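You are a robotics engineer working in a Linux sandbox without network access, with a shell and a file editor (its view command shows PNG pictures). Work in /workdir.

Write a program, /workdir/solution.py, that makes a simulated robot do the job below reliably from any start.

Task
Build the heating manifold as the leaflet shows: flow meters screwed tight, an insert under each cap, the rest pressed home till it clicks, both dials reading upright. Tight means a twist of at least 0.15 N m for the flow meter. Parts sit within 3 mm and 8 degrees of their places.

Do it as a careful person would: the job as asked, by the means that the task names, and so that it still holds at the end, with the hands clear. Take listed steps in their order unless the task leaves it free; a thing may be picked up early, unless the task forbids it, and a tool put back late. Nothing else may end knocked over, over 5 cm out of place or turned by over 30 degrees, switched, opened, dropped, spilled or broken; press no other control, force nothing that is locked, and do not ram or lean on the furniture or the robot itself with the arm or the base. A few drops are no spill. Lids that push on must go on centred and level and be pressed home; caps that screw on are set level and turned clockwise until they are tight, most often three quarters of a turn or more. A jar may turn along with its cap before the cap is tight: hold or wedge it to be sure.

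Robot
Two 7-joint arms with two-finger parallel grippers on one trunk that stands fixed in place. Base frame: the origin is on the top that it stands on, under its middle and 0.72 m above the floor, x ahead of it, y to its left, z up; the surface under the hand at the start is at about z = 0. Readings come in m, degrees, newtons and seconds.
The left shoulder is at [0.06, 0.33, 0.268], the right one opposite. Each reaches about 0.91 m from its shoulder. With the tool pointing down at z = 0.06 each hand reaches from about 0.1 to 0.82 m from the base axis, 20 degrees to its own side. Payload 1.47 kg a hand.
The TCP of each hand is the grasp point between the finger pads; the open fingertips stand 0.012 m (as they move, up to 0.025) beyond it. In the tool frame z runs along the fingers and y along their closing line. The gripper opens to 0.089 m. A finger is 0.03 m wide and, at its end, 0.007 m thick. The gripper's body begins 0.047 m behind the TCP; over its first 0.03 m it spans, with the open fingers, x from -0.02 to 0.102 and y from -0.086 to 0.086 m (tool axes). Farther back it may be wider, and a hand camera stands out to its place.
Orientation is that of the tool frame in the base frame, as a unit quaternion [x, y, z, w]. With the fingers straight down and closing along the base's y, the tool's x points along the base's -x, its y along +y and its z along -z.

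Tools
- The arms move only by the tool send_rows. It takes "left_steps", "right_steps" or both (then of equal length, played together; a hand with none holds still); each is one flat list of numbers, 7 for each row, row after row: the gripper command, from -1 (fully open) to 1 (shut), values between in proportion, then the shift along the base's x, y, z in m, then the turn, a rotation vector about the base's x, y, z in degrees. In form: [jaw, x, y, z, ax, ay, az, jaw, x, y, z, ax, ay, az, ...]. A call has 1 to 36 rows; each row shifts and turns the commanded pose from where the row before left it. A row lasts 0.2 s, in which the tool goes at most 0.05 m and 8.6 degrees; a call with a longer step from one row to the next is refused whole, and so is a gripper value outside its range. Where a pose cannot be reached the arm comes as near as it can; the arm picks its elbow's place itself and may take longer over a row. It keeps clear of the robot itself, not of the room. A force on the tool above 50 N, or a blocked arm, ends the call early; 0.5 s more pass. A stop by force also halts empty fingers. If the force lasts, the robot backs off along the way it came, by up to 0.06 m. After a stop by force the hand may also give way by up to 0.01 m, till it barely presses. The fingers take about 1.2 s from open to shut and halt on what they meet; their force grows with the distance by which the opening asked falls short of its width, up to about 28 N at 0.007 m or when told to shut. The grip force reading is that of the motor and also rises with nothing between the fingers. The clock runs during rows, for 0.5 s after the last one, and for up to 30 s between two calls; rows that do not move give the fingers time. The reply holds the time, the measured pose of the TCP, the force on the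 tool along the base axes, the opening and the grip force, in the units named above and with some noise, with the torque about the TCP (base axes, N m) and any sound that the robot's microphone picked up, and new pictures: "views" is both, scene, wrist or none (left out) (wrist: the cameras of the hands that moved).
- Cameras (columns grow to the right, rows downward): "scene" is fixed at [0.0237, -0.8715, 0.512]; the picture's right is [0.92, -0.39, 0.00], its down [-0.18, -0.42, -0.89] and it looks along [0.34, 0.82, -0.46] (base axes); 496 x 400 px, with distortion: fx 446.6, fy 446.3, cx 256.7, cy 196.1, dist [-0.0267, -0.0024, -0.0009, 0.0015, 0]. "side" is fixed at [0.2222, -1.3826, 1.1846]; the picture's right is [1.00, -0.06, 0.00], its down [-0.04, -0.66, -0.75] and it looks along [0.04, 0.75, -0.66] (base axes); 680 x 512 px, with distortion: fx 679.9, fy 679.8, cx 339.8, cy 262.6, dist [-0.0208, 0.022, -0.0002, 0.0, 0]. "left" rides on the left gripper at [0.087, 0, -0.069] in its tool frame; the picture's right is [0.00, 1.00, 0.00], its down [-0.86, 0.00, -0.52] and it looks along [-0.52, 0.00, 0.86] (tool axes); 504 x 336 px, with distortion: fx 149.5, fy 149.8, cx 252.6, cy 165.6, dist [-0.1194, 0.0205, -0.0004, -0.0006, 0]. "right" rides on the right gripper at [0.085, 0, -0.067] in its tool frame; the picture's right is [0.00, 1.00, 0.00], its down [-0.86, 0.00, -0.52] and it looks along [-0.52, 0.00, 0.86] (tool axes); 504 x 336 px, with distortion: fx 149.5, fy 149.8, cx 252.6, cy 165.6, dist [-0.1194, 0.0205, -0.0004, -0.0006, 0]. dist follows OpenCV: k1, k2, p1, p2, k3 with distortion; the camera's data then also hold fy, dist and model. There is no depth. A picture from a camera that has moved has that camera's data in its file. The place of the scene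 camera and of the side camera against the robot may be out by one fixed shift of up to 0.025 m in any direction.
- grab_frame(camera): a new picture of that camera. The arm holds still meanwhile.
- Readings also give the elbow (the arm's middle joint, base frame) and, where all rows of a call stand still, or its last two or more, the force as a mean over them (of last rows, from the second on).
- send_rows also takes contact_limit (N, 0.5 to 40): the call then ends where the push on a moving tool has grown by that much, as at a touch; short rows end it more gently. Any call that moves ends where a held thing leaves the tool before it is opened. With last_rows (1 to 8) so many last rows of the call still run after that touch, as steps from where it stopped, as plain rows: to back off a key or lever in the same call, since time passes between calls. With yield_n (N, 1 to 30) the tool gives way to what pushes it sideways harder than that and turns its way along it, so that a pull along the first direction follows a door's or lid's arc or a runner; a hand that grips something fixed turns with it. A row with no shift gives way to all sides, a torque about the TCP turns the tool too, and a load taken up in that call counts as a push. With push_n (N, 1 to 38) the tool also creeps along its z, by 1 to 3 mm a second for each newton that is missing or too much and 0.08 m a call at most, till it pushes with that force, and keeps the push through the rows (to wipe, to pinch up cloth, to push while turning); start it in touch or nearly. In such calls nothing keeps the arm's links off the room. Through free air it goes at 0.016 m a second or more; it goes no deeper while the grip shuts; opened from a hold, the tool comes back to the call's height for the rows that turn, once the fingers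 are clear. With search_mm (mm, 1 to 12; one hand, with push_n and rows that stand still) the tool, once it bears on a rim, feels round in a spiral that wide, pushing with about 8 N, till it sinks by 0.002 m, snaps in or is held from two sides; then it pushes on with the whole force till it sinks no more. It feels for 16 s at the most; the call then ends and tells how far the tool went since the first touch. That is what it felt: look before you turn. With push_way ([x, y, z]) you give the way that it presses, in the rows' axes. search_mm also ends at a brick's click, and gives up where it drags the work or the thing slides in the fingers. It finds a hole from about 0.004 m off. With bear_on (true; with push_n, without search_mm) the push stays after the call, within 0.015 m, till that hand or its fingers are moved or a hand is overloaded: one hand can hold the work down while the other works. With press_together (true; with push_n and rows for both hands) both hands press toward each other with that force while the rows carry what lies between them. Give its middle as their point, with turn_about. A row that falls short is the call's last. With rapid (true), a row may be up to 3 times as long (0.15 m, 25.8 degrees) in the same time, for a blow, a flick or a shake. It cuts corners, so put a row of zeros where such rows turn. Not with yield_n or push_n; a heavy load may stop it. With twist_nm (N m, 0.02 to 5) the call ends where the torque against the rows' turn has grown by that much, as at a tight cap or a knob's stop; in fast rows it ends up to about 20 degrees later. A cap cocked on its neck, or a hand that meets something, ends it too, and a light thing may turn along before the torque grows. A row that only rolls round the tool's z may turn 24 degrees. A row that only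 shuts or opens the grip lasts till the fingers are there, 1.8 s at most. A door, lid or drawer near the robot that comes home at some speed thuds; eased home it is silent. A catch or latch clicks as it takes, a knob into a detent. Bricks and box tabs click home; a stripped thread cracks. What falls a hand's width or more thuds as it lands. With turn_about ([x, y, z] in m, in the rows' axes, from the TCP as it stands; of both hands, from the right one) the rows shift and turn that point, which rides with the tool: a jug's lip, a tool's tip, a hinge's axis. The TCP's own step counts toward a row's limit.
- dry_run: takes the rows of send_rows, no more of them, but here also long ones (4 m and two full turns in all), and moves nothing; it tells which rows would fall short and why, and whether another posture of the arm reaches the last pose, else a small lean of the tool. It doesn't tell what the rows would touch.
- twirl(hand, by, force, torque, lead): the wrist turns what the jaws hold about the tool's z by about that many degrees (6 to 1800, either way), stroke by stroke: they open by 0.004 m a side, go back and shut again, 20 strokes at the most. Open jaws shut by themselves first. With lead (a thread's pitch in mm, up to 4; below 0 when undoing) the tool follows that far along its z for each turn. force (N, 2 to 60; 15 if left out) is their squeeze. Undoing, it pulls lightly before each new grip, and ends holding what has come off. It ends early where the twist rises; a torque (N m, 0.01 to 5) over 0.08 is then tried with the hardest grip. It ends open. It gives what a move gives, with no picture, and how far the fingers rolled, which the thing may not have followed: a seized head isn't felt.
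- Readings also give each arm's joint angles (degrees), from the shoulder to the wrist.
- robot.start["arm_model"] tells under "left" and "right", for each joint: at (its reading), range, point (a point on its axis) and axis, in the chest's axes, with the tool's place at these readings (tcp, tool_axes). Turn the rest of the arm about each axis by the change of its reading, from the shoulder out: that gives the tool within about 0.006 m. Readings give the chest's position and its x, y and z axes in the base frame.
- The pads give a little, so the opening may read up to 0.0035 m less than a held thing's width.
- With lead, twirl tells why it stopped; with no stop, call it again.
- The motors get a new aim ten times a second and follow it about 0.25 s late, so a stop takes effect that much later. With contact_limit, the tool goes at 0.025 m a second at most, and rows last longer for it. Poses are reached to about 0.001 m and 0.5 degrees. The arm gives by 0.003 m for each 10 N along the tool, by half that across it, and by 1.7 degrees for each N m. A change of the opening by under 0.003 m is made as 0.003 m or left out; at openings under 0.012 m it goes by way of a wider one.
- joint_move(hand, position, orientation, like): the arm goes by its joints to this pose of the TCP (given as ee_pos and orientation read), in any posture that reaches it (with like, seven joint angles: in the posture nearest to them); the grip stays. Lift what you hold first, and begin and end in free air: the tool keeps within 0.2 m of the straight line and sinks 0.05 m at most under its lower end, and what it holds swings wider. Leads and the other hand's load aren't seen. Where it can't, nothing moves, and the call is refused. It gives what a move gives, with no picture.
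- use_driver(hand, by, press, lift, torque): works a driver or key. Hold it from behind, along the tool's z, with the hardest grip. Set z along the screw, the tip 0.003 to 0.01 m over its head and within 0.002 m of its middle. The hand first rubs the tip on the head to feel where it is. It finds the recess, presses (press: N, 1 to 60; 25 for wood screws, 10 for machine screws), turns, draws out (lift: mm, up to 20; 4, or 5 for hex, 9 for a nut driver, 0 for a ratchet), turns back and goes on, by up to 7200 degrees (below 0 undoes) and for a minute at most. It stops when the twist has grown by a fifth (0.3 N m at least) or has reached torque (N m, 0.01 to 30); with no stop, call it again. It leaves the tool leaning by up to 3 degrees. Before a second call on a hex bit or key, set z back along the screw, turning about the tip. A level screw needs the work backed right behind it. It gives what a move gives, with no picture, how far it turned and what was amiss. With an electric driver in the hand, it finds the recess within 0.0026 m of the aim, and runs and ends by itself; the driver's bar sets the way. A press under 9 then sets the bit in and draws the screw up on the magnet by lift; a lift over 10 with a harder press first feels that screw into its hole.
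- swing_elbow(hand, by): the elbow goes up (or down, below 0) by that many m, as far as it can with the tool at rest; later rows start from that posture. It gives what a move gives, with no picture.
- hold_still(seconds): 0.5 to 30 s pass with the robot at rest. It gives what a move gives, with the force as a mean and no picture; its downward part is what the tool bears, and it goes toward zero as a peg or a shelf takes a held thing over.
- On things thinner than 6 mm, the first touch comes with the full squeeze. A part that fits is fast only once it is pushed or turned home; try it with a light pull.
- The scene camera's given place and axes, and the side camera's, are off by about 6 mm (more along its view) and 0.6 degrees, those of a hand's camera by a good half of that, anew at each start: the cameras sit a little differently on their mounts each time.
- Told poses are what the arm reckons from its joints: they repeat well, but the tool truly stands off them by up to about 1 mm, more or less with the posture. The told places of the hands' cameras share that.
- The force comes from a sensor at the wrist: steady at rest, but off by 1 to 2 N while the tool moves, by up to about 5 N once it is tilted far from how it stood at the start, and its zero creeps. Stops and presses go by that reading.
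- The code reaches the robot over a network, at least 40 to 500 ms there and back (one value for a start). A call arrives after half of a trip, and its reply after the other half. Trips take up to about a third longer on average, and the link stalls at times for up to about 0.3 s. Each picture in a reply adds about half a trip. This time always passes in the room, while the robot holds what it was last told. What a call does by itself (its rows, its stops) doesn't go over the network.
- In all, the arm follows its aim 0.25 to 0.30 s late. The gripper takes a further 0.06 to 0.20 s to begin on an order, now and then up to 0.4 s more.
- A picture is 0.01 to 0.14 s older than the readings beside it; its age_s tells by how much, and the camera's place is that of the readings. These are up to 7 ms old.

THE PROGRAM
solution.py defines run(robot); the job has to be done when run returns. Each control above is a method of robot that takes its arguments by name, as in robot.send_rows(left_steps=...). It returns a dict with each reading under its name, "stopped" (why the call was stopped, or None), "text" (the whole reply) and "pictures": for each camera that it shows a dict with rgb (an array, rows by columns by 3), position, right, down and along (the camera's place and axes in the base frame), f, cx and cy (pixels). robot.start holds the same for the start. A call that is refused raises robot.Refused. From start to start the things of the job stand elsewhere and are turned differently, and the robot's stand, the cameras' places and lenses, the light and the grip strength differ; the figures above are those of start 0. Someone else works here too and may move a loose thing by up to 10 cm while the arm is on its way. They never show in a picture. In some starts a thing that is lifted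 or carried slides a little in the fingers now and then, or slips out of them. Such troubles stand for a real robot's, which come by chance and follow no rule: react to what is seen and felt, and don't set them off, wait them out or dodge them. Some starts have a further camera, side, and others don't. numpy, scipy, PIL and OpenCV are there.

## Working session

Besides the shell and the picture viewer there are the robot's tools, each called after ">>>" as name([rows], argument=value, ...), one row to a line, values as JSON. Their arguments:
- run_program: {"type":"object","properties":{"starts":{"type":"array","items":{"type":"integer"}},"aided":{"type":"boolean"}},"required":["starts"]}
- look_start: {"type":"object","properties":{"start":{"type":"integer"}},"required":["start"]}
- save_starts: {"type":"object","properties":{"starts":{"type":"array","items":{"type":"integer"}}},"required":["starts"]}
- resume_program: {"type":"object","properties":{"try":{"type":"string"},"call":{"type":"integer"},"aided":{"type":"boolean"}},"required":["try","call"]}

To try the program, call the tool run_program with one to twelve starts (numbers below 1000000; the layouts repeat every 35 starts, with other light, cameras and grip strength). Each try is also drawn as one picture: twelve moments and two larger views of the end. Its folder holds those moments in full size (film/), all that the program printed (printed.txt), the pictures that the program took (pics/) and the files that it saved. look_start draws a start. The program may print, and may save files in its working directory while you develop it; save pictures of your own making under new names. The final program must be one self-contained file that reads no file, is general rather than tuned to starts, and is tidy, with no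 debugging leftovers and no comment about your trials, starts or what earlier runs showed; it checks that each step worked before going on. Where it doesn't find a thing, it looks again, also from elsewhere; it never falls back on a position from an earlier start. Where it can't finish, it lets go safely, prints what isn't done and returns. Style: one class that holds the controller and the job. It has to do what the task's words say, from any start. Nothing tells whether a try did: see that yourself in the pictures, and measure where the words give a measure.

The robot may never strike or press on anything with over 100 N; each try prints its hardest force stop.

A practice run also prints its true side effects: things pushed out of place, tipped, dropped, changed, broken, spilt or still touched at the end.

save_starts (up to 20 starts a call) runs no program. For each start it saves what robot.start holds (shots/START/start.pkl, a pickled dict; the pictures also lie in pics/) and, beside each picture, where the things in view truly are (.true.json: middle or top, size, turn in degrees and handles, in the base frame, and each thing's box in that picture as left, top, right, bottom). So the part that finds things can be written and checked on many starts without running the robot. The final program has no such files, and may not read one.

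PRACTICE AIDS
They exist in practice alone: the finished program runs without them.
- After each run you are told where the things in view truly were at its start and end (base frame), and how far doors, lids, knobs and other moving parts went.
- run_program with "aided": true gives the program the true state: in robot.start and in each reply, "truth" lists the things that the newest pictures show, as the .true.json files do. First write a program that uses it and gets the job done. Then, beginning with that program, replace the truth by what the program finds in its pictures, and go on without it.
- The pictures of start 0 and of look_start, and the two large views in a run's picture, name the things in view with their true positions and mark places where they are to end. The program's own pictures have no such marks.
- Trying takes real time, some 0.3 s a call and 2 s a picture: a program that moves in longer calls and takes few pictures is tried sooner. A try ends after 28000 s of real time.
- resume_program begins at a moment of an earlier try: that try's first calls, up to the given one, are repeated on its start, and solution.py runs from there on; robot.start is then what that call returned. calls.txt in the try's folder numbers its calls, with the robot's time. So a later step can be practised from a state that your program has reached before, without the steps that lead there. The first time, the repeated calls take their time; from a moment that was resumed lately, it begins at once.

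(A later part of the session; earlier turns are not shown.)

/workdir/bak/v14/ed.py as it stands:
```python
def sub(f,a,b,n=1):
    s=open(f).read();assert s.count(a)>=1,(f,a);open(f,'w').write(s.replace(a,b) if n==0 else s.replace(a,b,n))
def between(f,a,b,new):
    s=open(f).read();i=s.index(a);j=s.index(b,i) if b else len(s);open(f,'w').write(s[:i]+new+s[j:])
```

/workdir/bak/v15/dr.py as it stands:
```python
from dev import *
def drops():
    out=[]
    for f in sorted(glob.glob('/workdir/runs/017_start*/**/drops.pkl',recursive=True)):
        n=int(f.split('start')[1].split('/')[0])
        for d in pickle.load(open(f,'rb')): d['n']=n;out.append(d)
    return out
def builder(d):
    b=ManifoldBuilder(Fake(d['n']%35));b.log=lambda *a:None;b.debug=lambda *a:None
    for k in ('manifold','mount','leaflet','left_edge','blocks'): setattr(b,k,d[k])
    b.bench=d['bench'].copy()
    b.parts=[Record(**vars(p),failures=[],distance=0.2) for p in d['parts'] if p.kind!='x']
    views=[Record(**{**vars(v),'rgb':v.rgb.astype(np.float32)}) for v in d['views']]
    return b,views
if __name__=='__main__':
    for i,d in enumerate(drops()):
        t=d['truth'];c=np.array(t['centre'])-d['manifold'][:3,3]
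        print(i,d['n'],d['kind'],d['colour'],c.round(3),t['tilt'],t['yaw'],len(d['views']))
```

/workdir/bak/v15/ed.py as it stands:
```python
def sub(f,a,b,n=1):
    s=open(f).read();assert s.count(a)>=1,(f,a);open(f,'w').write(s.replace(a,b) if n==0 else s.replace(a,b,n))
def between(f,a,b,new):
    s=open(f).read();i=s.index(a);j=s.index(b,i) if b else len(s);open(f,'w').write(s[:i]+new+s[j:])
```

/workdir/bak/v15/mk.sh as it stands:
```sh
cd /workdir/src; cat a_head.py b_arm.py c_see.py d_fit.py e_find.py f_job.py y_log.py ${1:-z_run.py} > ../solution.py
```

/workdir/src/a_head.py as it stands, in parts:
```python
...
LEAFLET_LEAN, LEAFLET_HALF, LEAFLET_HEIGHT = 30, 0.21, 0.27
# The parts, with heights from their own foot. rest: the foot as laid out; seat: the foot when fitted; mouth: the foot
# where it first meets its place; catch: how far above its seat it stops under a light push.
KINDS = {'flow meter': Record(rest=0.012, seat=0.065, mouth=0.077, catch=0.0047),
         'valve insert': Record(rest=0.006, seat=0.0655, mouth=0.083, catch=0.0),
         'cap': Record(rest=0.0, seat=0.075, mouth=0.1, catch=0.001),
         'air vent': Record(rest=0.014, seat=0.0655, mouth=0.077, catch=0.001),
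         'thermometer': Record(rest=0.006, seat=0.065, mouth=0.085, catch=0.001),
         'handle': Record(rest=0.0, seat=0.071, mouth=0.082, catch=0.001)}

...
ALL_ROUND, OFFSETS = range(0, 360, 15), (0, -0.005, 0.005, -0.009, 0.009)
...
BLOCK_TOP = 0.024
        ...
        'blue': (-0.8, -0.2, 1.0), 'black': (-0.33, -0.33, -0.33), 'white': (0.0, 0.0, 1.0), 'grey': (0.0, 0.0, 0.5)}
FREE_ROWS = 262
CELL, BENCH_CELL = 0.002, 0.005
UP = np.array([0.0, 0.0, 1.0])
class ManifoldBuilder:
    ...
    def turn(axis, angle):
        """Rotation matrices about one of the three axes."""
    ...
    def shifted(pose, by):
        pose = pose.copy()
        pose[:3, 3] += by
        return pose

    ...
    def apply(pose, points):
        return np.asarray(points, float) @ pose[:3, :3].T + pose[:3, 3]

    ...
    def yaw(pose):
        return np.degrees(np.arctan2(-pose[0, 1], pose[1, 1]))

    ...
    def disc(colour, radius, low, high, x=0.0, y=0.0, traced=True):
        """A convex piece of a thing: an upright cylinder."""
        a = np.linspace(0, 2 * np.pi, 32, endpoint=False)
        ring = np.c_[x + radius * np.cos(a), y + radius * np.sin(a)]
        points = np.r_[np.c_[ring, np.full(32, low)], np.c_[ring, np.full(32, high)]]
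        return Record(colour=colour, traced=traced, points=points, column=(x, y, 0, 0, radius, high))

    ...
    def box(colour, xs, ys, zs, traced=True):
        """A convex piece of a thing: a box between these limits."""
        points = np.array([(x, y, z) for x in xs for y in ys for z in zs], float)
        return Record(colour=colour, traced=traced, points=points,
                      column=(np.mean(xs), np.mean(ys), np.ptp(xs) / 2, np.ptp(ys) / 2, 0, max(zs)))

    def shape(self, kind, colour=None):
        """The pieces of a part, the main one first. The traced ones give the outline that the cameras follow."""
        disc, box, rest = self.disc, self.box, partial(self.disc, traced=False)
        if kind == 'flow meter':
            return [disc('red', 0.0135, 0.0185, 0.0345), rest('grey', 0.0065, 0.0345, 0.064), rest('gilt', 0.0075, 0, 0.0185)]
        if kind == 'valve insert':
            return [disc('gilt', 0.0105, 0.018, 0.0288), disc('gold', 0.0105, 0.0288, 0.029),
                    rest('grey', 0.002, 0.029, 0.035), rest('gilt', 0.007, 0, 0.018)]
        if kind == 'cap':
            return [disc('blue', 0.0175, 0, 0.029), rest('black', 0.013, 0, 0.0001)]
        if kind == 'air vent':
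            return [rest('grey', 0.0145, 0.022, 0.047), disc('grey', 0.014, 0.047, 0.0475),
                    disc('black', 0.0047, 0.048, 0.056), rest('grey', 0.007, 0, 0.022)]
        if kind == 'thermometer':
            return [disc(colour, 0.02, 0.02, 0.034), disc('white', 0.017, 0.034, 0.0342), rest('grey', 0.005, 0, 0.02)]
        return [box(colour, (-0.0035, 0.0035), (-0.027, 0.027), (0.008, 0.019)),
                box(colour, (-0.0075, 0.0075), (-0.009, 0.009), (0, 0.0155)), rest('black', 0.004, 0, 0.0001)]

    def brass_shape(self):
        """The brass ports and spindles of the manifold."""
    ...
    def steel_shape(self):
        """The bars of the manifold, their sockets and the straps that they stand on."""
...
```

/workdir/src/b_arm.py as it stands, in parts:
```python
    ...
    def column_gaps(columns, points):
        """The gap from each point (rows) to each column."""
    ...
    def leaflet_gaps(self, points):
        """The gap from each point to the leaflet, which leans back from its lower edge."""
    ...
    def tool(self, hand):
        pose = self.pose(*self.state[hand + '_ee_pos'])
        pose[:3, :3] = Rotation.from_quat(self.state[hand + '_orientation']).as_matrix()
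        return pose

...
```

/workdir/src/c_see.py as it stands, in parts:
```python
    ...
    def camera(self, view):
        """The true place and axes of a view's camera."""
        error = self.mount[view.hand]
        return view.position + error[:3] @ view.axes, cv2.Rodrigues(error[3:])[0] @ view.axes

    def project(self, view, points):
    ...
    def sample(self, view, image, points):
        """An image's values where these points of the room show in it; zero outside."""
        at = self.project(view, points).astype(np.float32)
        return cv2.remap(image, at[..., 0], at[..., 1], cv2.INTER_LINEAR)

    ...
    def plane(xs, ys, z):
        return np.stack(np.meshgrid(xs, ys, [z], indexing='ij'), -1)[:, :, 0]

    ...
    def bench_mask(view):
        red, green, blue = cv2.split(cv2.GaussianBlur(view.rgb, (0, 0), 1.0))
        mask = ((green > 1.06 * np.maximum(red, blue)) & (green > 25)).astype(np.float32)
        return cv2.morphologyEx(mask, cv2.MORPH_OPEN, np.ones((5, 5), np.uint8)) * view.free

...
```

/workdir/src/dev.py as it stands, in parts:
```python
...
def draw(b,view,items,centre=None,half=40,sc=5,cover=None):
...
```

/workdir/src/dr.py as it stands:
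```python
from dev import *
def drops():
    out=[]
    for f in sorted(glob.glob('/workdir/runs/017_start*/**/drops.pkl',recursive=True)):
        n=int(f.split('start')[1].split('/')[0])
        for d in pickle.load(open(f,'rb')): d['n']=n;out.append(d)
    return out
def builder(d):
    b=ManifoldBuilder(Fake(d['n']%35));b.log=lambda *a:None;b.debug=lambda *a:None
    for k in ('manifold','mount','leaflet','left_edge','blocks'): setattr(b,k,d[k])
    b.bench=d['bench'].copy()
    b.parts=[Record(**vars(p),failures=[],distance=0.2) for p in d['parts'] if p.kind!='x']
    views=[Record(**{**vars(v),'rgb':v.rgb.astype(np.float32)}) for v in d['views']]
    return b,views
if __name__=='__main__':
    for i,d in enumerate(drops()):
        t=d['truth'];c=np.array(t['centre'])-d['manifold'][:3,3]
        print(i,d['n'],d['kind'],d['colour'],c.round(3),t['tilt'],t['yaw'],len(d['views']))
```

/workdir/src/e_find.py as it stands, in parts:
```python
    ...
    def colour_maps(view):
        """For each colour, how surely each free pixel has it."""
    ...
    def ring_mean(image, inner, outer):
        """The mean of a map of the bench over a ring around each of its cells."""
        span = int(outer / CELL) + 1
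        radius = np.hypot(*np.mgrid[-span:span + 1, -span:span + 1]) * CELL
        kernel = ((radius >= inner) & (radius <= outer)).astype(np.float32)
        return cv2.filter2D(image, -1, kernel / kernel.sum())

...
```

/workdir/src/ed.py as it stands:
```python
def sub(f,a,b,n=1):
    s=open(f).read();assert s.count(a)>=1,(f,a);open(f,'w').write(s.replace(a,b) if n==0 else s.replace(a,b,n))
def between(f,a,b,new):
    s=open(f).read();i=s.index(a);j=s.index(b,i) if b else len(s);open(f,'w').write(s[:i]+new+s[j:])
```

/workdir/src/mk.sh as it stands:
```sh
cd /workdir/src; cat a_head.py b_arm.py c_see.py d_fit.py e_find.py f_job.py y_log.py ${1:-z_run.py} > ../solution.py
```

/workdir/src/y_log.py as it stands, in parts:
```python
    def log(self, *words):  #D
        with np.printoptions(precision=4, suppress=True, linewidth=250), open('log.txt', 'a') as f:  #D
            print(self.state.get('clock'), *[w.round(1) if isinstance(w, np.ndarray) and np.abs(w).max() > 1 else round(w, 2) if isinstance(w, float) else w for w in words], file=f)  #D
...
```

View /workdir/w/o.png

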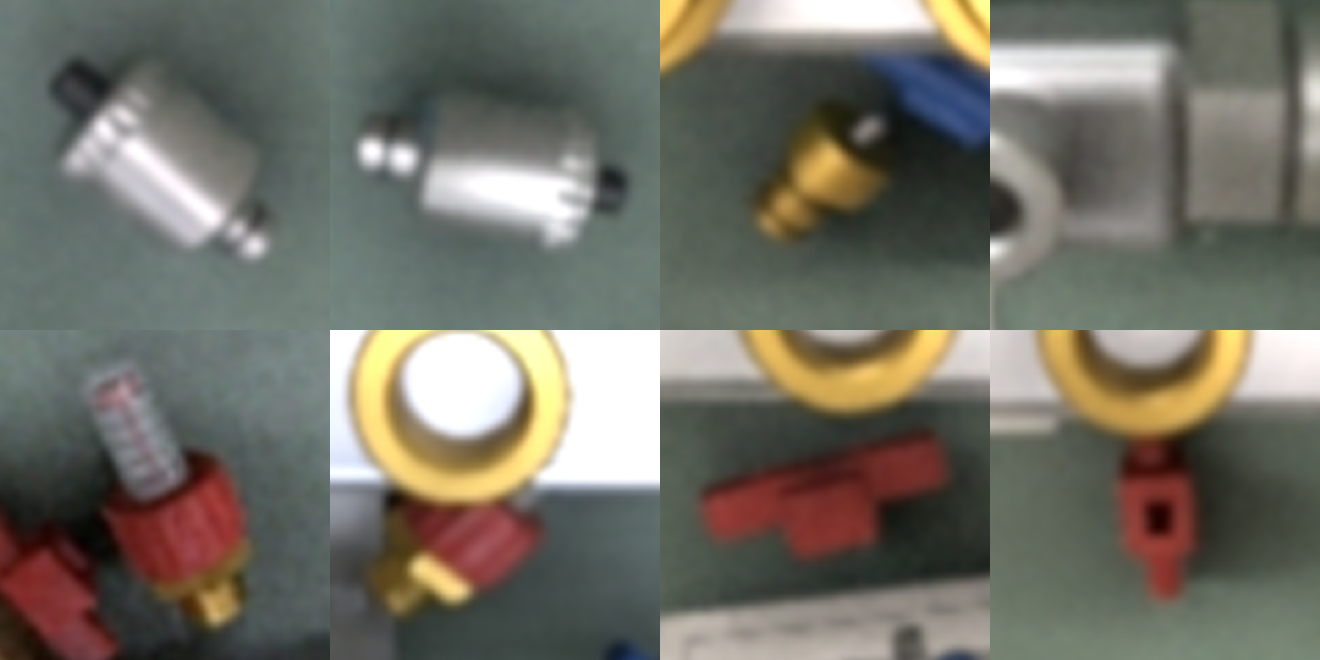

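```bash
cd /workdir/src; python - <<'EOF'
from ed import *
f='a_head.py'
sub(f,"""            return [disc('red', 0.0135, 0.0185, 0.0345), rest('grey', 0.0065, 0.0345, 0.064), rest('gilt', 0.0075, 0, 0.0185)]""",
"""            return [disc('red', 0.0135, 0.0185, 0.0345), rest('grey', 0.0065, 0.0345, 0.064),
                    rest('gilt', 0.0115, 0.012, 0.0185), rest('gilt', 0.0065, 0, 0.012)]""")
sub(f,"rest('grey', 0.0145, 0.022, 0.047)","rest('grey', 0.014, 0.014, 0.047)")
sub(f,"rest('grey', 0.007, 0, 0.022)","rest('grey', 0.0055, 0, 0.014)")
sub(f,"FREE_ROWS = 262","""HUES = {'red': 1, 'blue': 2, 'gilt': 3, 'gold': 3, 'brass': 3, 'grey': 4, 'white': 4, 'black': 5}
FREE_ROWS = 262""")
sub(f,"""KINDS = {'flow meter': Record(rest=0.012, seat=0.065, mouth=0.077, catch=0.0047),
         'valve insert': Record(rest=0.006, seat=0.0655, mouth=0.083, catch=0.0),
         'cap': Record(rest=0.0, seat=0.075, mouth=0.1, catch=0.001),
         'air vent': Record(rest=0.014, seat=0.0655, mouth=0.077, catch=0.001),
         'thermometer': Record(rest=0.006, seat=0.065, mouth=0.085, catch=0.001),
         'handle': Record(rest=0.0, seat=0.071, mouth=0.082, catch=0.001)}""",
"""KINDS = {'flow meter': Record(rest=0.012, seat=0.065, mouth=0.077, catch=0.0047, tilts=(0, 90)),
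         'valve insert': Record(rest=0.006, seat=0.0655, mouth=0.083, catch=0.0, tilts=(0, 78, 126)),
         'cap': Record(rest=0.0, seat=0.075, mouth=0.1, catch=0.001, tilts=(0, 90, 180)),
         'air vent': Record(rest=0.014, seat=0.0655, mouth=0.077, catch=0.001, tilts=(0, 90)),
         'thermometer': Record(rest=0.006, seat=0.065, mouth=0.085, catch=0.001, tilts=(0, 54, 90, 180)),
         'handle': Record(rest=0.0, seat=0.071, mouth=0.082, catch=0.001, tilts=(0, 90, 180))}""")
sub(f,"catch: how far above its seat it stops under a light push.","catch: how far above its seat it stops under a light push; tilts: how it can lie.")
open('e_stray.py','w').write('''    # ---------------------------------------------------------------- finding a fallen part

    def paint(self, view, things):
        """The hue that these things, each a shape with its pose, give each pixel of a view."""
        canvas, origin = np.zeros_like(view.free), self.camera(view)[0]
        pieces = [(HUES[piece.colour], self.apply(pose, piece.points)) for shape, pose in things for piece in shape]
        for hue, points in sorted(pieces, key=lambda piece: -np.linalg.norm(piece[1].mean(0) - origin)):
            cv2.fillConvexPoly(canvas, cv2.convexHull(self.project(view, points).round().astype(np.int32)), hue)
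        return canvas

    def note_evidence(self, view):
        """Rates for each hue how far a pixel speaks for a stray part or against it; what is known counts as nothing."""
        maps, level = self.colour_maps(view), view.rgb.max(2)
        green = np.clip(((view.rgb[..., 1] - view.rgb[..., ::2].max(2)) / (level + 5) - 0.02) / 0.04, 0, 1)
        ground = np.maximum(green, maps['wood'] * (1 - maps['gilt']))
        black = np.clip(3 - 5 * level / np.median(level[green > 0.5]), 0, 1)
        grey = 1 - np.max([ground, black, maps['red'], maps['blue'], maps['gilt']], axis=0)
        hues = np.array([0 * level, maps['red'], maps['blue'] * (1 - black), maps['gilt'], grey, black])
        known = [(self.steel_shape() + self.brass_shape(), self.manifold)] + [(part.shape, part.pose) for part in self.parts]
        if self.leaflet is not None:
            sheet = self.box('white', (-0.01, 0.01), np.linspace(-LEAFLET_HALF, LEAFLET_HALF, 9), np.linspace(0, 0.3, 7))
            known.append(([sheet], self.leaflet @ self.pose(pitch=LEAFLET_LEAN)))
        known = self.paint(view, known)
        covered = cv2.dilate(np.uint8(known > 0), np.ones((3, 3), np.uint8))
        view.evidence = (hues - (1 - hues) * (ground + 0.5 * (1 - ground) * (1 - covered))) * view.free
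        for hue in range(1, len(hues)):
            explained = cv2.dilate(np.uint8(known == hue if hue < HUES['grey'] else known > 0), np.ones((7, 7), np.uint8))
            view.evidence[hue] = np.minimum(view.evidence[hue], 1 - explained)
        view.evidence[0] = 0

    def likeness(self, views, shape, pose):
        """How many pixels speak for a part in this pose, less those against it; and how many it covers."""
        score = area = 0
        for view in views:
            canvas = self.paint(view, [(shape, pose)])
            x, y, width, height = cv2.boundingRect(canvas)
            window = np.s_[..., max(y - 4, 0):y + height + 4, max(x - 4, 0):x + width + 4]
            hues, evidence = canvas[window], view.evidence[window]
            around = (cv2.dilate(hues, np.ones((7, 7), np.uint8)) > 0) & (hues == 0)
            score += np.take_along_axis(evidence, hues[None], 0).sum()
            score -= evidence[HUES[shape[0].colour]][around].clip(0).sum()
            area += np.count_nonzero(hues)
        return score, area

    def resting(self, shape, x, y, yaw, tilt, support=0.0):
        """The pose of a part that lies on a support, with its main piece above a spot."""
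        pose = self.pose(x, y, 0, yaw, tilt) @ self.pose(*-shape[0].points.mean(0))
        return self.shifted(pose, UP * (support - min(self.apply(pose, piece.points)[:, 2].min() for piece in shape)))

    def stray_spots(self, views, shape, middle, reach, heights):
        """The places at which the views show a patch of a part's main colour that nothing explains, the likeliest first."""
        around = np.arange(-reach, reach, CELL)
        grid = np.array([self.plane(middle[0] + around, middle[1] + around, z) for z in heights])
        scores = 0
        for view in views:
            for_it = [self.sample(view, view.evidence[HUES[shape[0].colour]], plane) for plane in grid]
            scores += np.array([self.ring_mean(plane, 0, 0.009) - self.ring_mean(plane.clip(0), 0.028, 0.036) for plane in for_it])
        spots, scores = grid.reshape(-1, 3), scores.ravel() - 2 * grid[..., 2].ravel()
        for _ in range(3):
            if scores.max() > 0.2:
                spot = spots[scores.argmax()]
                self.best = scores.max()  #D
                scores[np.linalg.norm(spots[:, :2] - spot[:2], axis=1) < 0.04] = 0
                yield spot

    def fit_stray(self, views, kind, colour, spot):
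        """How a part lies whose main piece is near a spot; None where the views don't bear that out."""
        shape = self.shape(kind, colour)

        def rated(numbers):
            return self.likeness(views, shape, self.resting(shape, *numbers))[0], *numbers

        def improved(best, spread):
            for shrink in np.linspace(1, 0.1, 120):
                best = max(best, rated(best[1:] + shrink * np.array(spread) * self.dice.normal(size=5) * (self.dice.random(5) < 0.6)))
            return best

        fits = []
        for tilt in KINDS[kind].tilts:
            support = spot[2] - self.apply(self.resting(shape, 0, 0, 0, tilt), shape[0].points.mean(0))[2]
            for support in [z for z in {0, KINDS[kind].rest * (tilt == 0), BLOCK_TOP} if abs(z - support) < 0.02] or [support]:
                turns = sorted(rated((*spot[:2], yaw, tilt, support)) for yaw in ALL_ROUND)
                rival = max(turn for turn in turns if np.cos(np.radians(turn[3] - turns[-1][3])) < 0.4)
                fits += [improved(turn, (0.004, 0.004, 15, 0, 0)) for turn in (turns[-1], rival)]
        plain = max(fits)
        odd = max(improved(fit, (0.003, 0.003, 12, 15, 0.004)) for fit in sorted(fits)[-3:])
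        best = odd if odd[0] > 1.15 * plain[0] else plain
        pose = self.resting(shape, *best[1:])
        share = best[0] / max(self.likeness(views, shape, pose)[1], 1)
        self.log('stray', kind, np.array(plain), np.array(odd), share)  #D
        self.info = (plain, odd, sorted(fits), share)  #D
        if share < 0.15:
            return None
        return Record(kind=kind, colour=colour, shape=shape, pose=pose, tilt=best[4], fitted=False, distance=1, failures=[])

''')
EOF
sed -i 's/e_find.py f_job.py/e_find.py e_stray.py f_job.py/' mk.sh; sh mk.sh
cat > t_st.py <<'EOF'
from dr import *
D=drops();ims=[]
idx=[int(a) for a in sys.argv[1:] if a.isdigit()] or range(len(D))
def prep(i):
    d=D[i];b,views=builder(d);t=d['truth']
    for e in D[:i]:
        if e['n']==d['n'] and e['truth']['centre'][2]>0 and np.linalg.norm(np.array(e['truth']['centre'])-t['centre'])>0.02:
            sh=b.shape(e['kind'],e['colour']);b.parts.append(Record(kind='x',shape=[b.disc(c,0.021+0.0001*k,-0.012,0.012) for k,c in enumerate([sh[0].colour])],pose=b.pose(*e['truth']['centre']),fitted=True))
    for v in views: b.note_evidence(v)
    return d,b,views,t
if __name__=='__main__':
  for i in idx:
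    if D[i]['truth']['centre'][2]<0: continue
    d,b,views,t=prep(i);c=np.array(t['centre']);sh=b.shape(d['kind'],d['colour']);t0=time.time()
    wide=[]
    for v in views[:2]:
        s=[(round(np.linalg.norm(p[:2]-c[:2])*1000),round(float(b.best),1)) for p in b.stray_spots([v],sh,v.tool[:3,3],0.25,[0.02])]
        wide.append(' '.join(f'{"*" if a<25 else ""}{x}' for a,x in s))
    close=views[-2:];spot=next(b.stray_spots(close,sh,c+(0.005,-0.005,0),0.05,np.arange(0.01,0.11,0.008)),None)
    p=None if spot is None else b.fit_stray(close,d['kind'],d['colour'],spot)
    out=''
    if p:
        mid=b.apply(p.pose,(0,0,t['size'][2]/2));plain,odd,_,share=b.info
        out=f"tilt {p.tilt:.0f}/{t['tilt']} yaw {(b.yaw(p.pose)-90-t['yaw']+180)%360-180:.0f} err {((mid-c)*1000).round().astype(int)} sh {share:.2f} odd {odd[0]/plain[0]:.2f}"
    print(i,d['kind'][:5],'|'.join(wide),'::',out,f'{time.time()-t0:.0f}s',flush=True)
    if len(idx)<=12:
        for v in close:
            ims.append(draw(b,v,[([Record(**{**vars(q),'traced':True}) for q in p.shape],p.pose)] if p else [],c,half=36,sc=3.1));cv2.putText(ims[-1],str(i),(2,12),0,.45,(255,255,0),1)
            u=b.project(v,c).astype(int);e=v.evidence[HUES[sh[0].colour]]
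            ims.append(cv2.warpAffine((127+127*e).astype(np.uint8),np.float32([[3.1,0,-(u[0]-36)*3.1],[0,3.1,-(u[1]-36)*3.1]]),ims[-1].shape[:2]))
  if ims: sheet(ims,8)
EOF
python t_st.py
```

```text
Traceback (most recent call last):
  File "/workdir/src/t_st.py", line 14, in <module>
    d,b,views,t=prep(i);c=np.array(t['centre']);sh=b.shape(d['kind'],d['colour']);t0=time.time()
                ~~~~^^^
  File "/workdir/src/t_st.py", line 9, in prep
    for v in views: b.note_evidence(v)
                    ~~~~~~~~~~~~~~~^^^
  File "/workdir/solution.py", line 939, in note_evidence
    known = self.paint(view, known)
  File "/workdir/solution.py", line 922, in paint
    pieces = [(HUES[piece.colour], self.apply(pose, piece.points)) for shape, pose in things for piece in shape]
               ~~~~^^^^^^^^^^^^^^
KeyError: None
```

```bash
cd /workdir/src; sed -i "s/b.parts=\[Record(\*\*vars(p),failures=\[\],distance=0.2)/b.parts=[Record(**{**vars(p),'shape':b.shape(p.kind,p.colour)},failures=[],distance=0.2)/" dr.py; python t_st.py
```

```text
0 handl *0.9 0.2|*1.0 :: tilt 90/90 yaw -1 err [-1  0  0] sh 0.84 odd 1.01 1s
1 therm *0.9|*1.0 :: tilt 180/180 yaw -139 err [1 0 0] sh 0.72 odd 1.01 1s
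2 air v *1.0 0.6 0.6|*1.0 :: tilt 90/90 yaw 3 err [ 1  5 23] sh 0.54 odd 1.12 1s
3 air v *0.7 0.7 0.6|0.9 0.8 0.8 :: tilt 90/90 yaw -176 err [ 0 -1 -1] sh 0.62 odd 1.11 1s
6 valve *0.4|0.9 0.9 0.9 :: tilt 78/78 yaw -5 err [-1  1 -1] sh 0.56 odd 1.01 2s
7 valve 0.9 *0.7 0.6|1.0 *0.8 0.7 :: tilt 78/78 yaw 37 err [ 2 -2 -1] sh 0.75 odd 1.00 1s
8 valve 0.9 *0.9|1.0 *0.9 0.5 :: tilt 78/78 yaw -31 err [ 1 -2 -1] sh 0.72 odd 1.01 1s
9 flow  *0.9 0.5 0.2|*0.9 :: tilt 90/90 yaw 0 err [ 0  0 -1] sh 0.43 odd 1.02 1s
10 flow  *1.0|*1.0 :: tilt 62/67 yaw -88 err [ 0  0 -1] sh 0.44 odd 1.17 1s
11 flow  *0.9|*0.9 0.3 0.2 :: tilt 90/91 yaw 178 err [-1  1  1] sh 0.66 odd 1.05 1s
12 handl *0.8|*0.9 0.2 :: tilt 180/180 yaw 180 err [ 3  0 -1] sh 0.36 odd 1.00 1s
13 therm *1.0|*1.0 :: tilt 180/180 yaw -48 err [-1  0  0] sh 0.36 odd 1.01 1s
14 air v *1.0 0.6 0.6|*1.0 :: tilt 90/90 yaw 177 err [-1  0 -1] sh 0.58 odd 1.06 1s
15 air v *1.0 0.9 0.9|0.9 *0.9 0.8 :: tilt 90/90 yaw 177 err [1 1 0] sh 0.46 odd 1.04 1s
16 cap 1.0 *0.9 0.7|*0.8 0.8 0.5 :: tilt 180/180 yaw 137 err [ 1  1 -1] sh 0.80 odd 1.01 1s
17 cap *1.0 0.9|1.0 1.0 *1.0 :: tilt 0/0 yaw -8 err [0 0 0] sh 0.84 odd 1.02 0s
18 cap *1.0 0.8 0.4|*1.0 0.9 :: tilt 0/90 yaw 13 err [ 2 -1 -3] sh 0.59 odd 1.04 0s
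19 valve *0.9|*0.9 :: tilt 78/78 yaw -15 err [ 0  0 -1] sh 0.69 odd 1.01 1s
20 valve *0.9|*0.9 :: tilt 126/59 yaw -175 err [ -4   0 -18] sh 0.42 odd 1.15 1s
21 valve *0.8|*0.9 0.7 0.2 :: tilt 78/78 yaw -179 err [ 0  0 -1] sh 0.71 odd 1.02 1s
22 flow  *1.0|*1.0 :: tilt -39/0 yaw -9 err [ -6  -4 -13] sh 0.24 odd 1.35 1s
23 flow  |*0.9 :: tilt 90/90 yaw 1 err [ 0  0 -1] sh 0.66 odd 1.06 1s
24 flow  *0.9|*0.9 :: tilt 90/90 yaw 1 err [ 1  0 -1] sh 0.46 odd 1.01 1s
25 handl *0.8|*1.0 :: tilt 90/90 yaw -177 err [3 1 0] sh 0.57 odd 1.11 1s
26 therm *0.8|*0.8 :: tilt 54/54 yaw 119 err [ 0 -2  1] sh 0.54 odd 1.06 1s
27 air v *0.7 0.5 0.5|0.8 0.6 0.6 :: tilt 90/90 yaw 177 err [ 0 -1 -1] sh 0.75 odd 1.02 1s
28 air v 1.0 0.8 *0.7|1.0 *0.9 0.6 :: tilt 90/90 yaw 37 err [ 23 -63  24] sh 0.46 odd 1.07 1s
29 cap *0.9 0.9 0.4|*0.8 0.4 0.3 :: tilt 180/180 yaw 155 err [ 1 -1 -1] sh 0.77 odd 1.00 1s
30 cap 0.9 *0.8 0.6|0.8 0.8 0.6 :: tilt 180/180 yaw -41 err [-38 -46  -1] sh 0.43 odd 1.02 1s
31 cap *1.0 0.3|*1.0 0.8 0.3 :: tilt 90/90 yaw -1 err [0 0 0] sh 0.87 odd 1.01 1s
32 cap *1.0 0.9 0.9|*0.9 0.8 0.3 :: tilt 0/180 yaw 147 err [-2 -1  0] sh 0.59 odd 1.04 1s
33 valve *0.7|*0.8 :: tilt 78/79 yaw -15 err [0 0 0] sh 0.41 odd 1.00 1s
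34 valve *0.6|0.9 *0.7 0.5 :: tilt 78/78 yaw -179 err [-1  0 -1] sh 0.65 odd 1.01 1s
35 valve | :: tilt 126/126 yaw 173 err [0 0 0] sh 0.21 odd 1.02 1s
36 flow  *0.8 0.2|*0.9 :: tilt 90/90 yaw 178 err [ 0 -1 -1] sh 0.38 odd 1.00 1s
37 flow  *0.9|*1.0 :: tilt 90/90 yaw 0 err [ 1  0 -1] sh 0.64 odd 1.02 1s
38 flow  *0.8 0.3 0.3|*0.9 0.3 0.3 :: tilt 90/90 yaw -0 err [ 2  1 -1] sh 0.52 odd 1.00 1s
39 handl *0.9|*0.9 0.2 :: tilt 0/0 yaw 179 err [1 0 0] sh 0.82 odd 1.00 1s
40 therm | ::  0s
41 air v *1.0 0.5 0.5|*1.0 :: tilt 90/90 yaw 0 err [ 1  0 -1] sh 0.58 odd 1.11 1s
42 air v 0.6 0.5 0.5|0.8 *0.5 0.5 :: tilt 90/90 yaw -0 err [ 3  1 -1] sh 0.51 odd 1.02 1s
43 cap *1.0 0.8 0.3|*1.0 0.8 0.5 :: tilt 0/90 yaw -146 err [ 1  0 -3] sh 0.81 odd 1.07 1s
44 cap 0.9 *0.9|*1.0 0.3 0.3 :: tilt 0/0 yaw 128 err [1 0 0] sh 0.83 odd 1.00 1s
45 cap 0.8 0.3 0.2|*0.9 :: tilt 180/180 yaw -169 err [-1  0 -1] sh 0.34 odd 1.04 1s
46 valve *0.8|*0.9 0.9 :: tilt 78/78 yaw 72 err [ 1  1 -1] sh 0.33 odd 1.03 1s
47 valve 1.0 0.6 0.3|*0.9 :: tilt 0/0 yaw -23 err [ 1  1 -1] sh 0.62 odd 1.00 1s
48 valve *0.8|*0.7 :: tilt 0/0 yaw -123 err [ 0  1 -1] sh 0.71 odd 1.02 1s
49 flow  |*0.9 :: tilt 90/91 yaw 178 err [ 1 -1  1] sh 0.29 odd 1.01 1s
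50 flow  *0.9|*0.9 :: tilt 90/90 yaw -178 err [-1 -1 -1] sh 0.73 odd 1.01 1s
51 flow  *0.9|*0.9 :: tilt 90/90 yaw -180 err [ 0  0 -1] sh 0.52 odd 1.08 1s
```

```bash
cd /workdir/src; python t_st.py 2 18 43 32 20 22 40 45 46 49 28 15 >/dev/null
```

```text
(no output)
```

View /workdir/w/o.png

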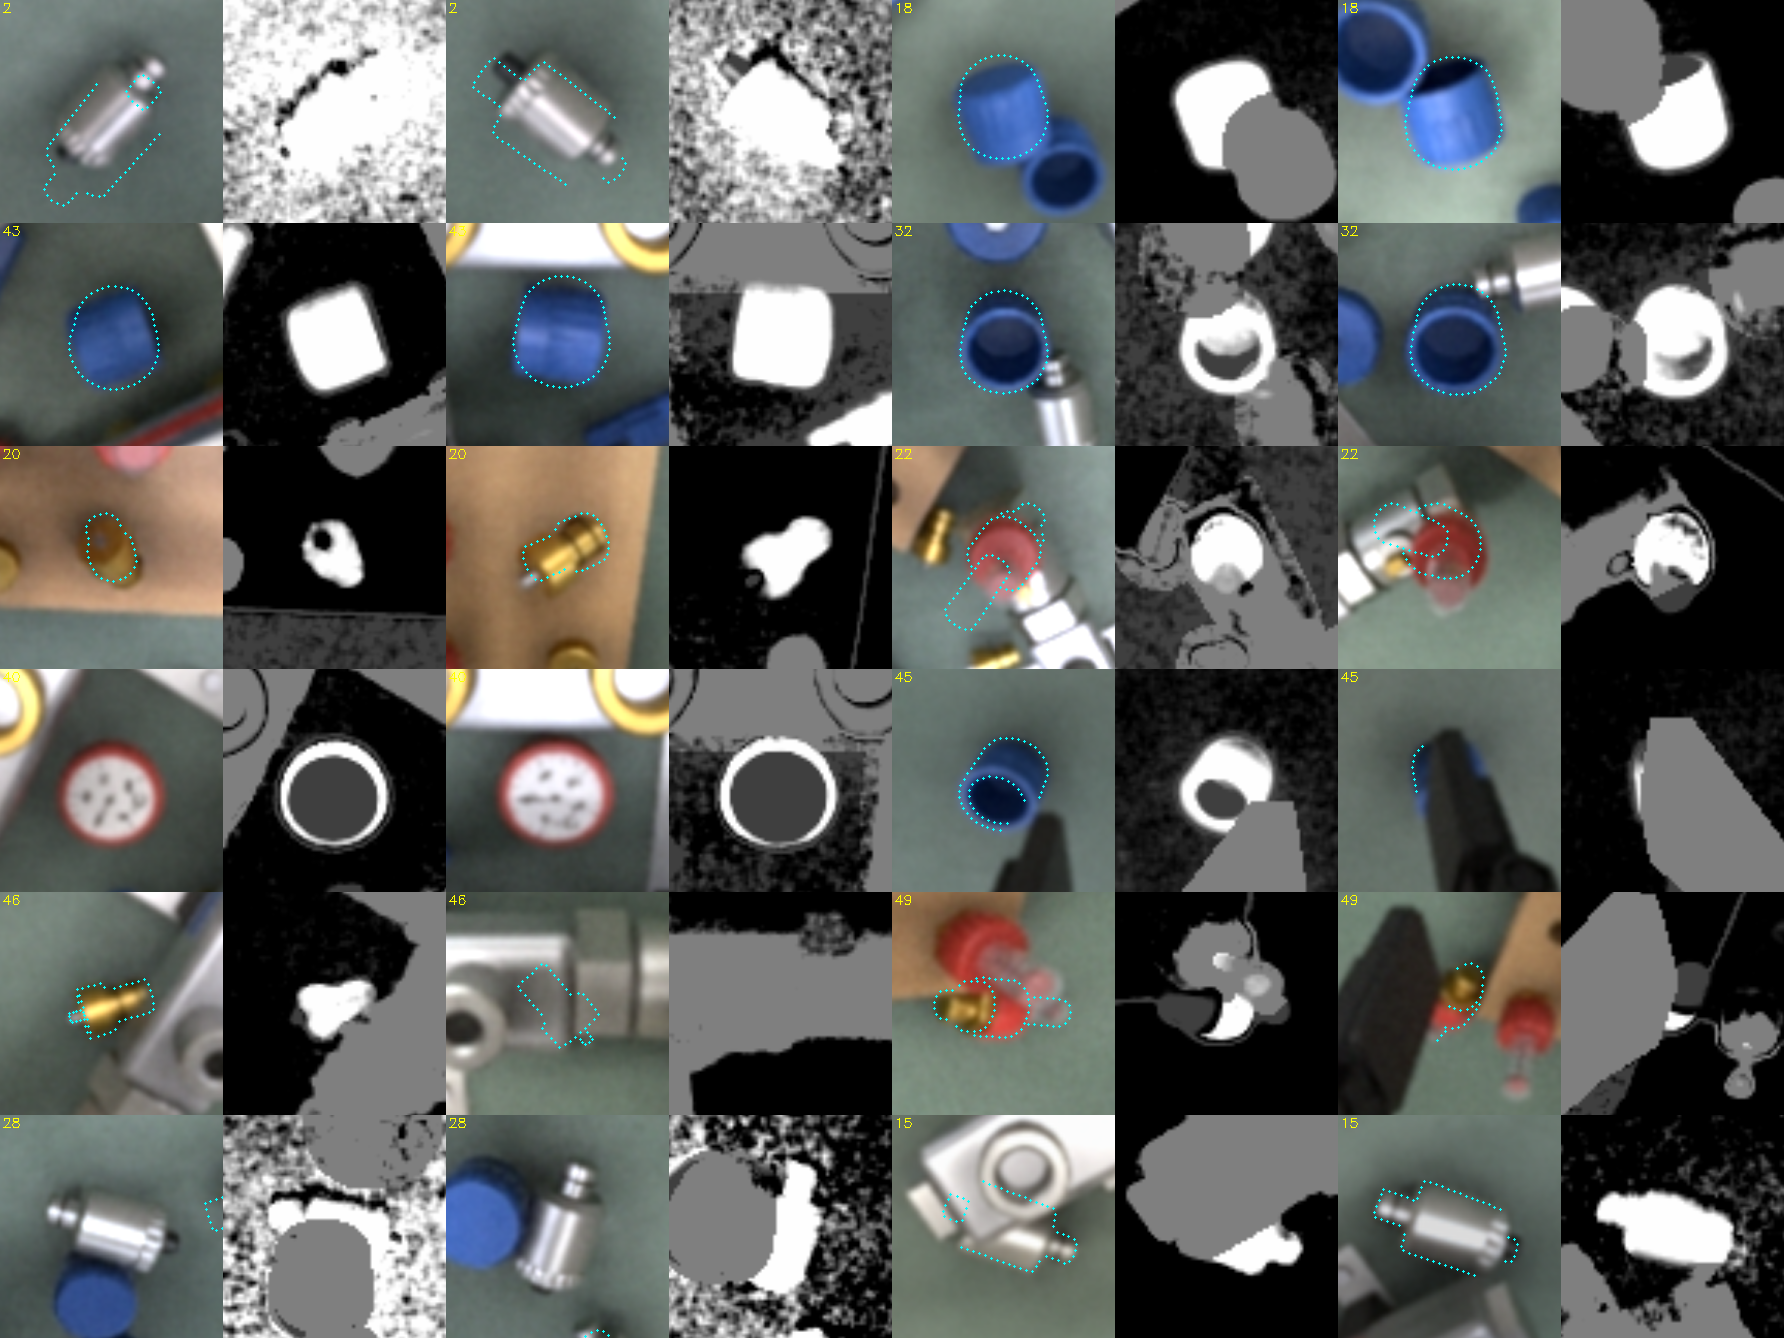

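```bash
cd /workdir/src; cat > t_col.py <<'EOF'
from t_st import *
def at(b,v,P):
    return np.median(b.sample(v,v.rgb,np.array(P)[None]).reshape(-1,3),0)
for i in (16,29,32,45,17,44,18,43,31,2,3,14,27,41,42,12,0,1):
    d,b,views,t=prep(i);c=np.array(t['centre']);o=[]
    for v in views[-2:]:
        m=b.bench_mask(v)>0;ref=np.median(v.rgb[m],0)
        u=b.project(v,c+(0,0,0.012*(d['kind']=='cap'))).round().astype(int);p=v.rgb[u[1]-7:u[1]+8,u[0]-7:u[0]+8].reshape(-1,3)
        lum=p@(.3,.6,.1)/(ref@(.3,.6,.1));gr=(p[:,1]-p[:,0])/(p.max(1)+5)
        ring=v.rgb[u[1]-30:u[1]+31,u[0]-30:u[0]+31].reshape(-1,3);g2=(ring[:,1]-ring[:,0])/(ring.max(1)+5)
        o.append(f"ref {ref.round().astype(int)} g {(ref[1]-ref[0])/(ref.max()+5):.2f} near {np.median(g2):.2f} lum {np.percentile(lum,[10,50,90]).round(2)} g-r {np.percentile(gr,[50,90]).round(2)}")
    print(i,d['kind'][:4],t['tilt'],' | '.join(o))
EOF
python t_col.py
```

```text
16 cap 180 ref [ 99 112  98] g 0.11 near 0.10 lum [0.14 0.21 0.29] g-r [0.18 0.26] | ref [106 120 112] g 0.12 near 0.12 lum [0.1  0.13 0.22] g-r [0.24 0.26]
29 cap 180 ref [82 98 91] g 0.15 near 0.15 lum [0.11 0.21 0.55] g-r [0.21 0.25] | ref [70 79 69] g 0.11 near 0.14 lum [0.09 0.11 0.16] g-r [0.22 0.26]
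32 cap 180 ref [100 117 109] g 0.14 near 0.13 lum [0.13 0.3  0.4 ] g-r [0.15 0.25] | ref [80 90 84] g 0.11 near 0.11 lum [0.19 0.37 0.42] g-r [0.17 0.25]
45 cap 180 ref [115 133 124] g 0.13 near 0.12 lum [0.12 0.16 0.56] g-r [0.22 0.25] | ref [108 120 111] g 0.09 near 0.08 lum [0.21 0.26 0.37] g-r [0.01 0.04]
17 cap 0 ref [110 127 118] g 0.13 near 0.13 lum [0.69 0.75 0.82] g-r [0.19 0.2 ] | ref [ 98 109 101] g 0.10 near 0.09 lum [0.92 0.98 1.04] g-r [0.14 0.15]
44 cap 0 ref [33 38 35] g 0.12 near 0.11 lum [2.54 2.63 2.72] g-r [0.14 0.15] | ref [82 94 82] g 0.11 near nan lum [0.86 0.88 0.89] g-r [0.2  0.21]
18 cap 90 ref [111 125 115] g 0.11 near 0.12 lum [0.72 0.84 0.91] g-r [0.2  0.22] | ref [100 112 102] g 0.10 near 0.10 lum [0.8  0.97 1.08] g-r [0.17 0.2 ]
43 cap 90 ref [79 90 80] g 0.11 near 0.09 lum [0.56 0.65 0.71] g-r [0.19 0.2 ] | ref [80 93 87] g 0.13 near 0.12 lum [0.72 0.86 1.  ] g-r [0.17 0.19]
31 cap 90 ref [ 89 102  96] g 0.13 near 0.12 lum [0.7  0.81 0.88] g-r [0.18 0.2 ] | ref [72 83 72] g 0.12 near 0.12 lum [0.56 0.66 0.75] g-r [0.22 0.24]
2 air  90 ref [66 74 68] g 0.10 near 0.10 lum [1.46 2.22 2.93] g-r [-0.02 -0.01] | ref [101 116 109] g 0.12 near 0.10 lum [1.   1.57 1.96] g-r [-0.02 -0.01]
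3 air  90 ref [ 97 110 101] g 0.11 near 0.10 lum [0.84 1.58 2.03] g-r [-0.03 -0.02] | ref [101 118 110] g 0.14 near 0.12 lum [0.8  1.53 2.09] g-r [-0.    0.01]
14 air  90 ref [ 98 114 106] g 0.13 near 0.11 lum [0.95 1.45 2.12] g-r [0.01 0.02] | ref [102 116 108] g 0.12 near 0.09 lum [0.65 1.08 1.76] g-r [0.   0.04]
27 air  90 ref [ 94 107  98] g 0.11 near 0.10 lum [0.97 1.66 2.24] g-r [-0.    0.01] | ref [ 96 108 101] g 0.11 near 0.10 lum [0.98 1.26 1.8 ] g-r [-0.02 -0.01]
41 air  90 ref [88 98 88] g 0.10 near 0.08 lum [0.8  1.15 1.6 ] g-r [-0.04 -0.02] | ref [ 87 101  94] g 0.13 near 0.10 lum [1.09 1.57 1.84] g-r [0.   0.02]
42 air  90 ref [104 120 110] g 0.13 near 0.13 lum [0.96 1.54 2.03] g-r [0.   0.04] | ref [ 96 106  98] g 0.09 near 0.10 lum [1.01 1.8  2.28] g-r [-0.02  0.01]
12 hand 180 ref [ 99 109  95] g 0.09 near 0.07 lum [0.39 0.6  0.78] g-r [-0.56 -0.26] | ref [ 99 110  97] g 0.10 near 0.06 lum [0.22 0.45 0.67] g-r [-0.56 -0.32]
0 hand 90 ref [79 90 82] g 0.11 near 0.02 lum [0.47 0.72 0.78] g-r [-0.58 -0.5 ] | ref [ 96 108  96] g 0.10 near -0.03 lum [0.32 0.52 0.59] g-r [-0.58 -0.5 ]
1 ther 180 ref [ 96 110 102] g 0.12 near 0.10 lum [0.64 0.88 1.67] g-r [-0.46 -0.1 ] | ref [105 118 110] g 0.11 near 0.10 lum [0.55 0.68 0.98] g-r [-0.56 -0.14]
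numpy/_core/fromnumeric.py:3860: RuntimeWarning: Mean of empty slice.
  return _methods._mean(a, axis=axis, dtype=dtype,
numpy/_core/_methods.py:144: RuntimeWarning: invalid value encountered in divide
  ret = ret.dtype.type(ret / rcount)
```

```bash
cd /workdir/src; python - <<'EOF'
from ed import *
f='e_stray.py'
between(f,"        maps, level = self.colour_maps","        known = [(self.steel",'''        maps, light = self.colour_maps(view), view.rgb @ np.float32((0.3, 0.6, 0.1))
        green = np.clip(((view.rgb[..., 1] - view.rgb[..., 0]) / (view.rgb.max(2) + 5) - 0.025) / 0.04, 0, 1 - maps['blue'])
        ground = np.maximum(green, maps['wood'] * (1 - maps['gilt']))
        ground_light = cv2.GaussianBlur(light * ground, (0, 0), 15) / (cv2.GaussianBlur(ground, (0, 0), 15) + 1e-6)
        black = np.clip((0.55 - light / (ground_light + 1)) / 0.2, 0, 1)
        grey = 1 - np.max([ground, black, maps['red'], maps['blue'], maps['gilt']], axis=0)
        hues = np.array([0 * light, maps['red'], maps['blue'] * (1 - 0.6 * black), maps['gilt'], grey, black])
''')
between(f,"    def resting(","",'''    def lying(self, shape, x, y, z, yaw, tilt):
        """The pose of a part with the middle of its main piece at a point."""
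        return self.pose(x, y, z, yaw, tilt) @ self.pose(*-shape[0].points.mean(0))

    def lying_height(self, shape, tilt):
        """How high the middle of a part's main piece is above what it lies on."""
        return -min(self.apply(self.lying(shape, 0, 0, 0, 0, tilt), piece.points)[:, 2].min() for piece in shape)

    def stray_spots(self, views, shape, middle, reach, heights):
        """The places at which the views show a patch of a part's main colour that nothing explains, the likeliest first."""
        around = np.arange(-reach, reach, CELL)
        grid = np.array([self.plane(middle[0] + around, middle[1] + around, z) for z in heights])
        scores = np.zeros(grid.shape[:3])
        for view, (level, plane) in product(views, enumerate(grid)):
            patches = self.sample(view, view.evidence[HUES[shape[0].colour]].clip(0), plane)
            scores[level] += cv2.GaussianBlur(patches, (0, 0), 5) - 2 * self.ring_mean(patches, 0.032, 0.044) - plane[0, 0, 2]
        for _ in range(3):
            spot = grid.reshape(-1, 3)[scores.argmax()]
            if scores.max() > 0.08 and self.leaflet_gaps(spot[None])[0] > 0:
                self.best = scores.max()  #D
                yield spot
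            scores[np.linalg.norm(grid[..., :2] - spot[:2], axis=3) < 0.04] = 0

    def fit_stray(self, views, kind, colour, spot):
        """How a part lies whose main piece is near a spot; None where the views don't bear that out."""
        shape = self.shape(kind, colour)

        def rated(numbers):
            return self.likeness(views, shape, self.lying(shape, *numbers))[0], *numbers

        def improved(best, spread):
            for shrink in np.linspace(1, 0.1, 100):
                best = max(best, rated(best[1:] + shrink * self.dice.normal(0, spread) * (self.dice.random(5) < 0.6)))
            return best

        def fitted(point, tilts, spread):
            for _ in range(2):
                turns = [rated((*point, yaw, tilt)) for yaw in ALL_ROUND for tilt in tilts]
                rival = max(turn for turn in turns if np.cos(np.radians(turn[4] - max(turns)[4])) < 0.4)
                best = max(improved(turn, spread) for turn in (max(turns), rival))
                point = best[1:4]
            return best

        on_block = bool(self.blocks) and self.column_gaps(np.array(self.blocks), spot[None] * (1, 1, 0)).min() < 0.01
        rests = list(product(KINDS[kind].tilts, (0, BLOCK_TOP)[:1 + on_block])) + [(0, KINDS[kind].rest)] * on_block
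        fits = [fitted((*spot[:2], support + self.lying_height(shape, tilt)), [tilt], (0.004, 0.004, 0, 15, 0))
                for tilt, support in rests]
        plain = max(fits)
        odd = fitted(spot, range(0, 181, 30), (0.003, 0.003, 0.004, 12, 12))
        best = odd if odd[0] > 1.15 * plain[0] else plain
        pose = self.lying(shape, *best[1:])
        share = best[0] / max(self.likeness(views, shape, pose)[1], 1)
        self.log('stray', kind, np.array(plain), np.array(odd), share)  #D
        self.info = (plain, odd, sorted(fits), share)  #D
        if share < 0.15:
            return None
        return Record(kind=kind, colour=colour, shape=shape, pose=pose, tilt=best[5], fitted=False, distance=1, failures=[])

''')
sub('t_st.py',"odd {odd[0]/plain[0]:.2f}","odd {odd[0]/plain[0]:.2f} 2nd {_[-2][0]/plain[0]:.2f}")
sub('t_st.py',""" yaw {(b.yaw(p.pose)-90-t['yaw']+180)%360-180:.0f}""","")
sub('t_st.py',"c+(0.005,-0.005,0),0.05","c+(0.005,-0.005,0),0.04")
EOF
sh mk.sh; python t_st.py
```

```text
Traceback (most recent call last):
  File "/workdir/src/t_st.py", line 20, in <module>
    p=None if spot is None else b.fit_stray(close,d['kind'],d['colour'],spot)
                                ~~~~~~~~~~~^^^^^^^^^^^^^^^^^^^^^^^^^^^^^^^^^^
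  File "/workdir/solution.py", line 1006, in fit_stray
    rests = list(product(KINDS[kind].tilts, (0, BLOCK_TOP)[:1 + on_block])) + [(0, KINDS[kind].rest)] * on_block
                                                                              ~~~~~~~~~~~~~~~~~~~~~~~~^~~~~~~~~~
TypeError: can't multiply sequence by non-int of type 'numpy.bool'
```

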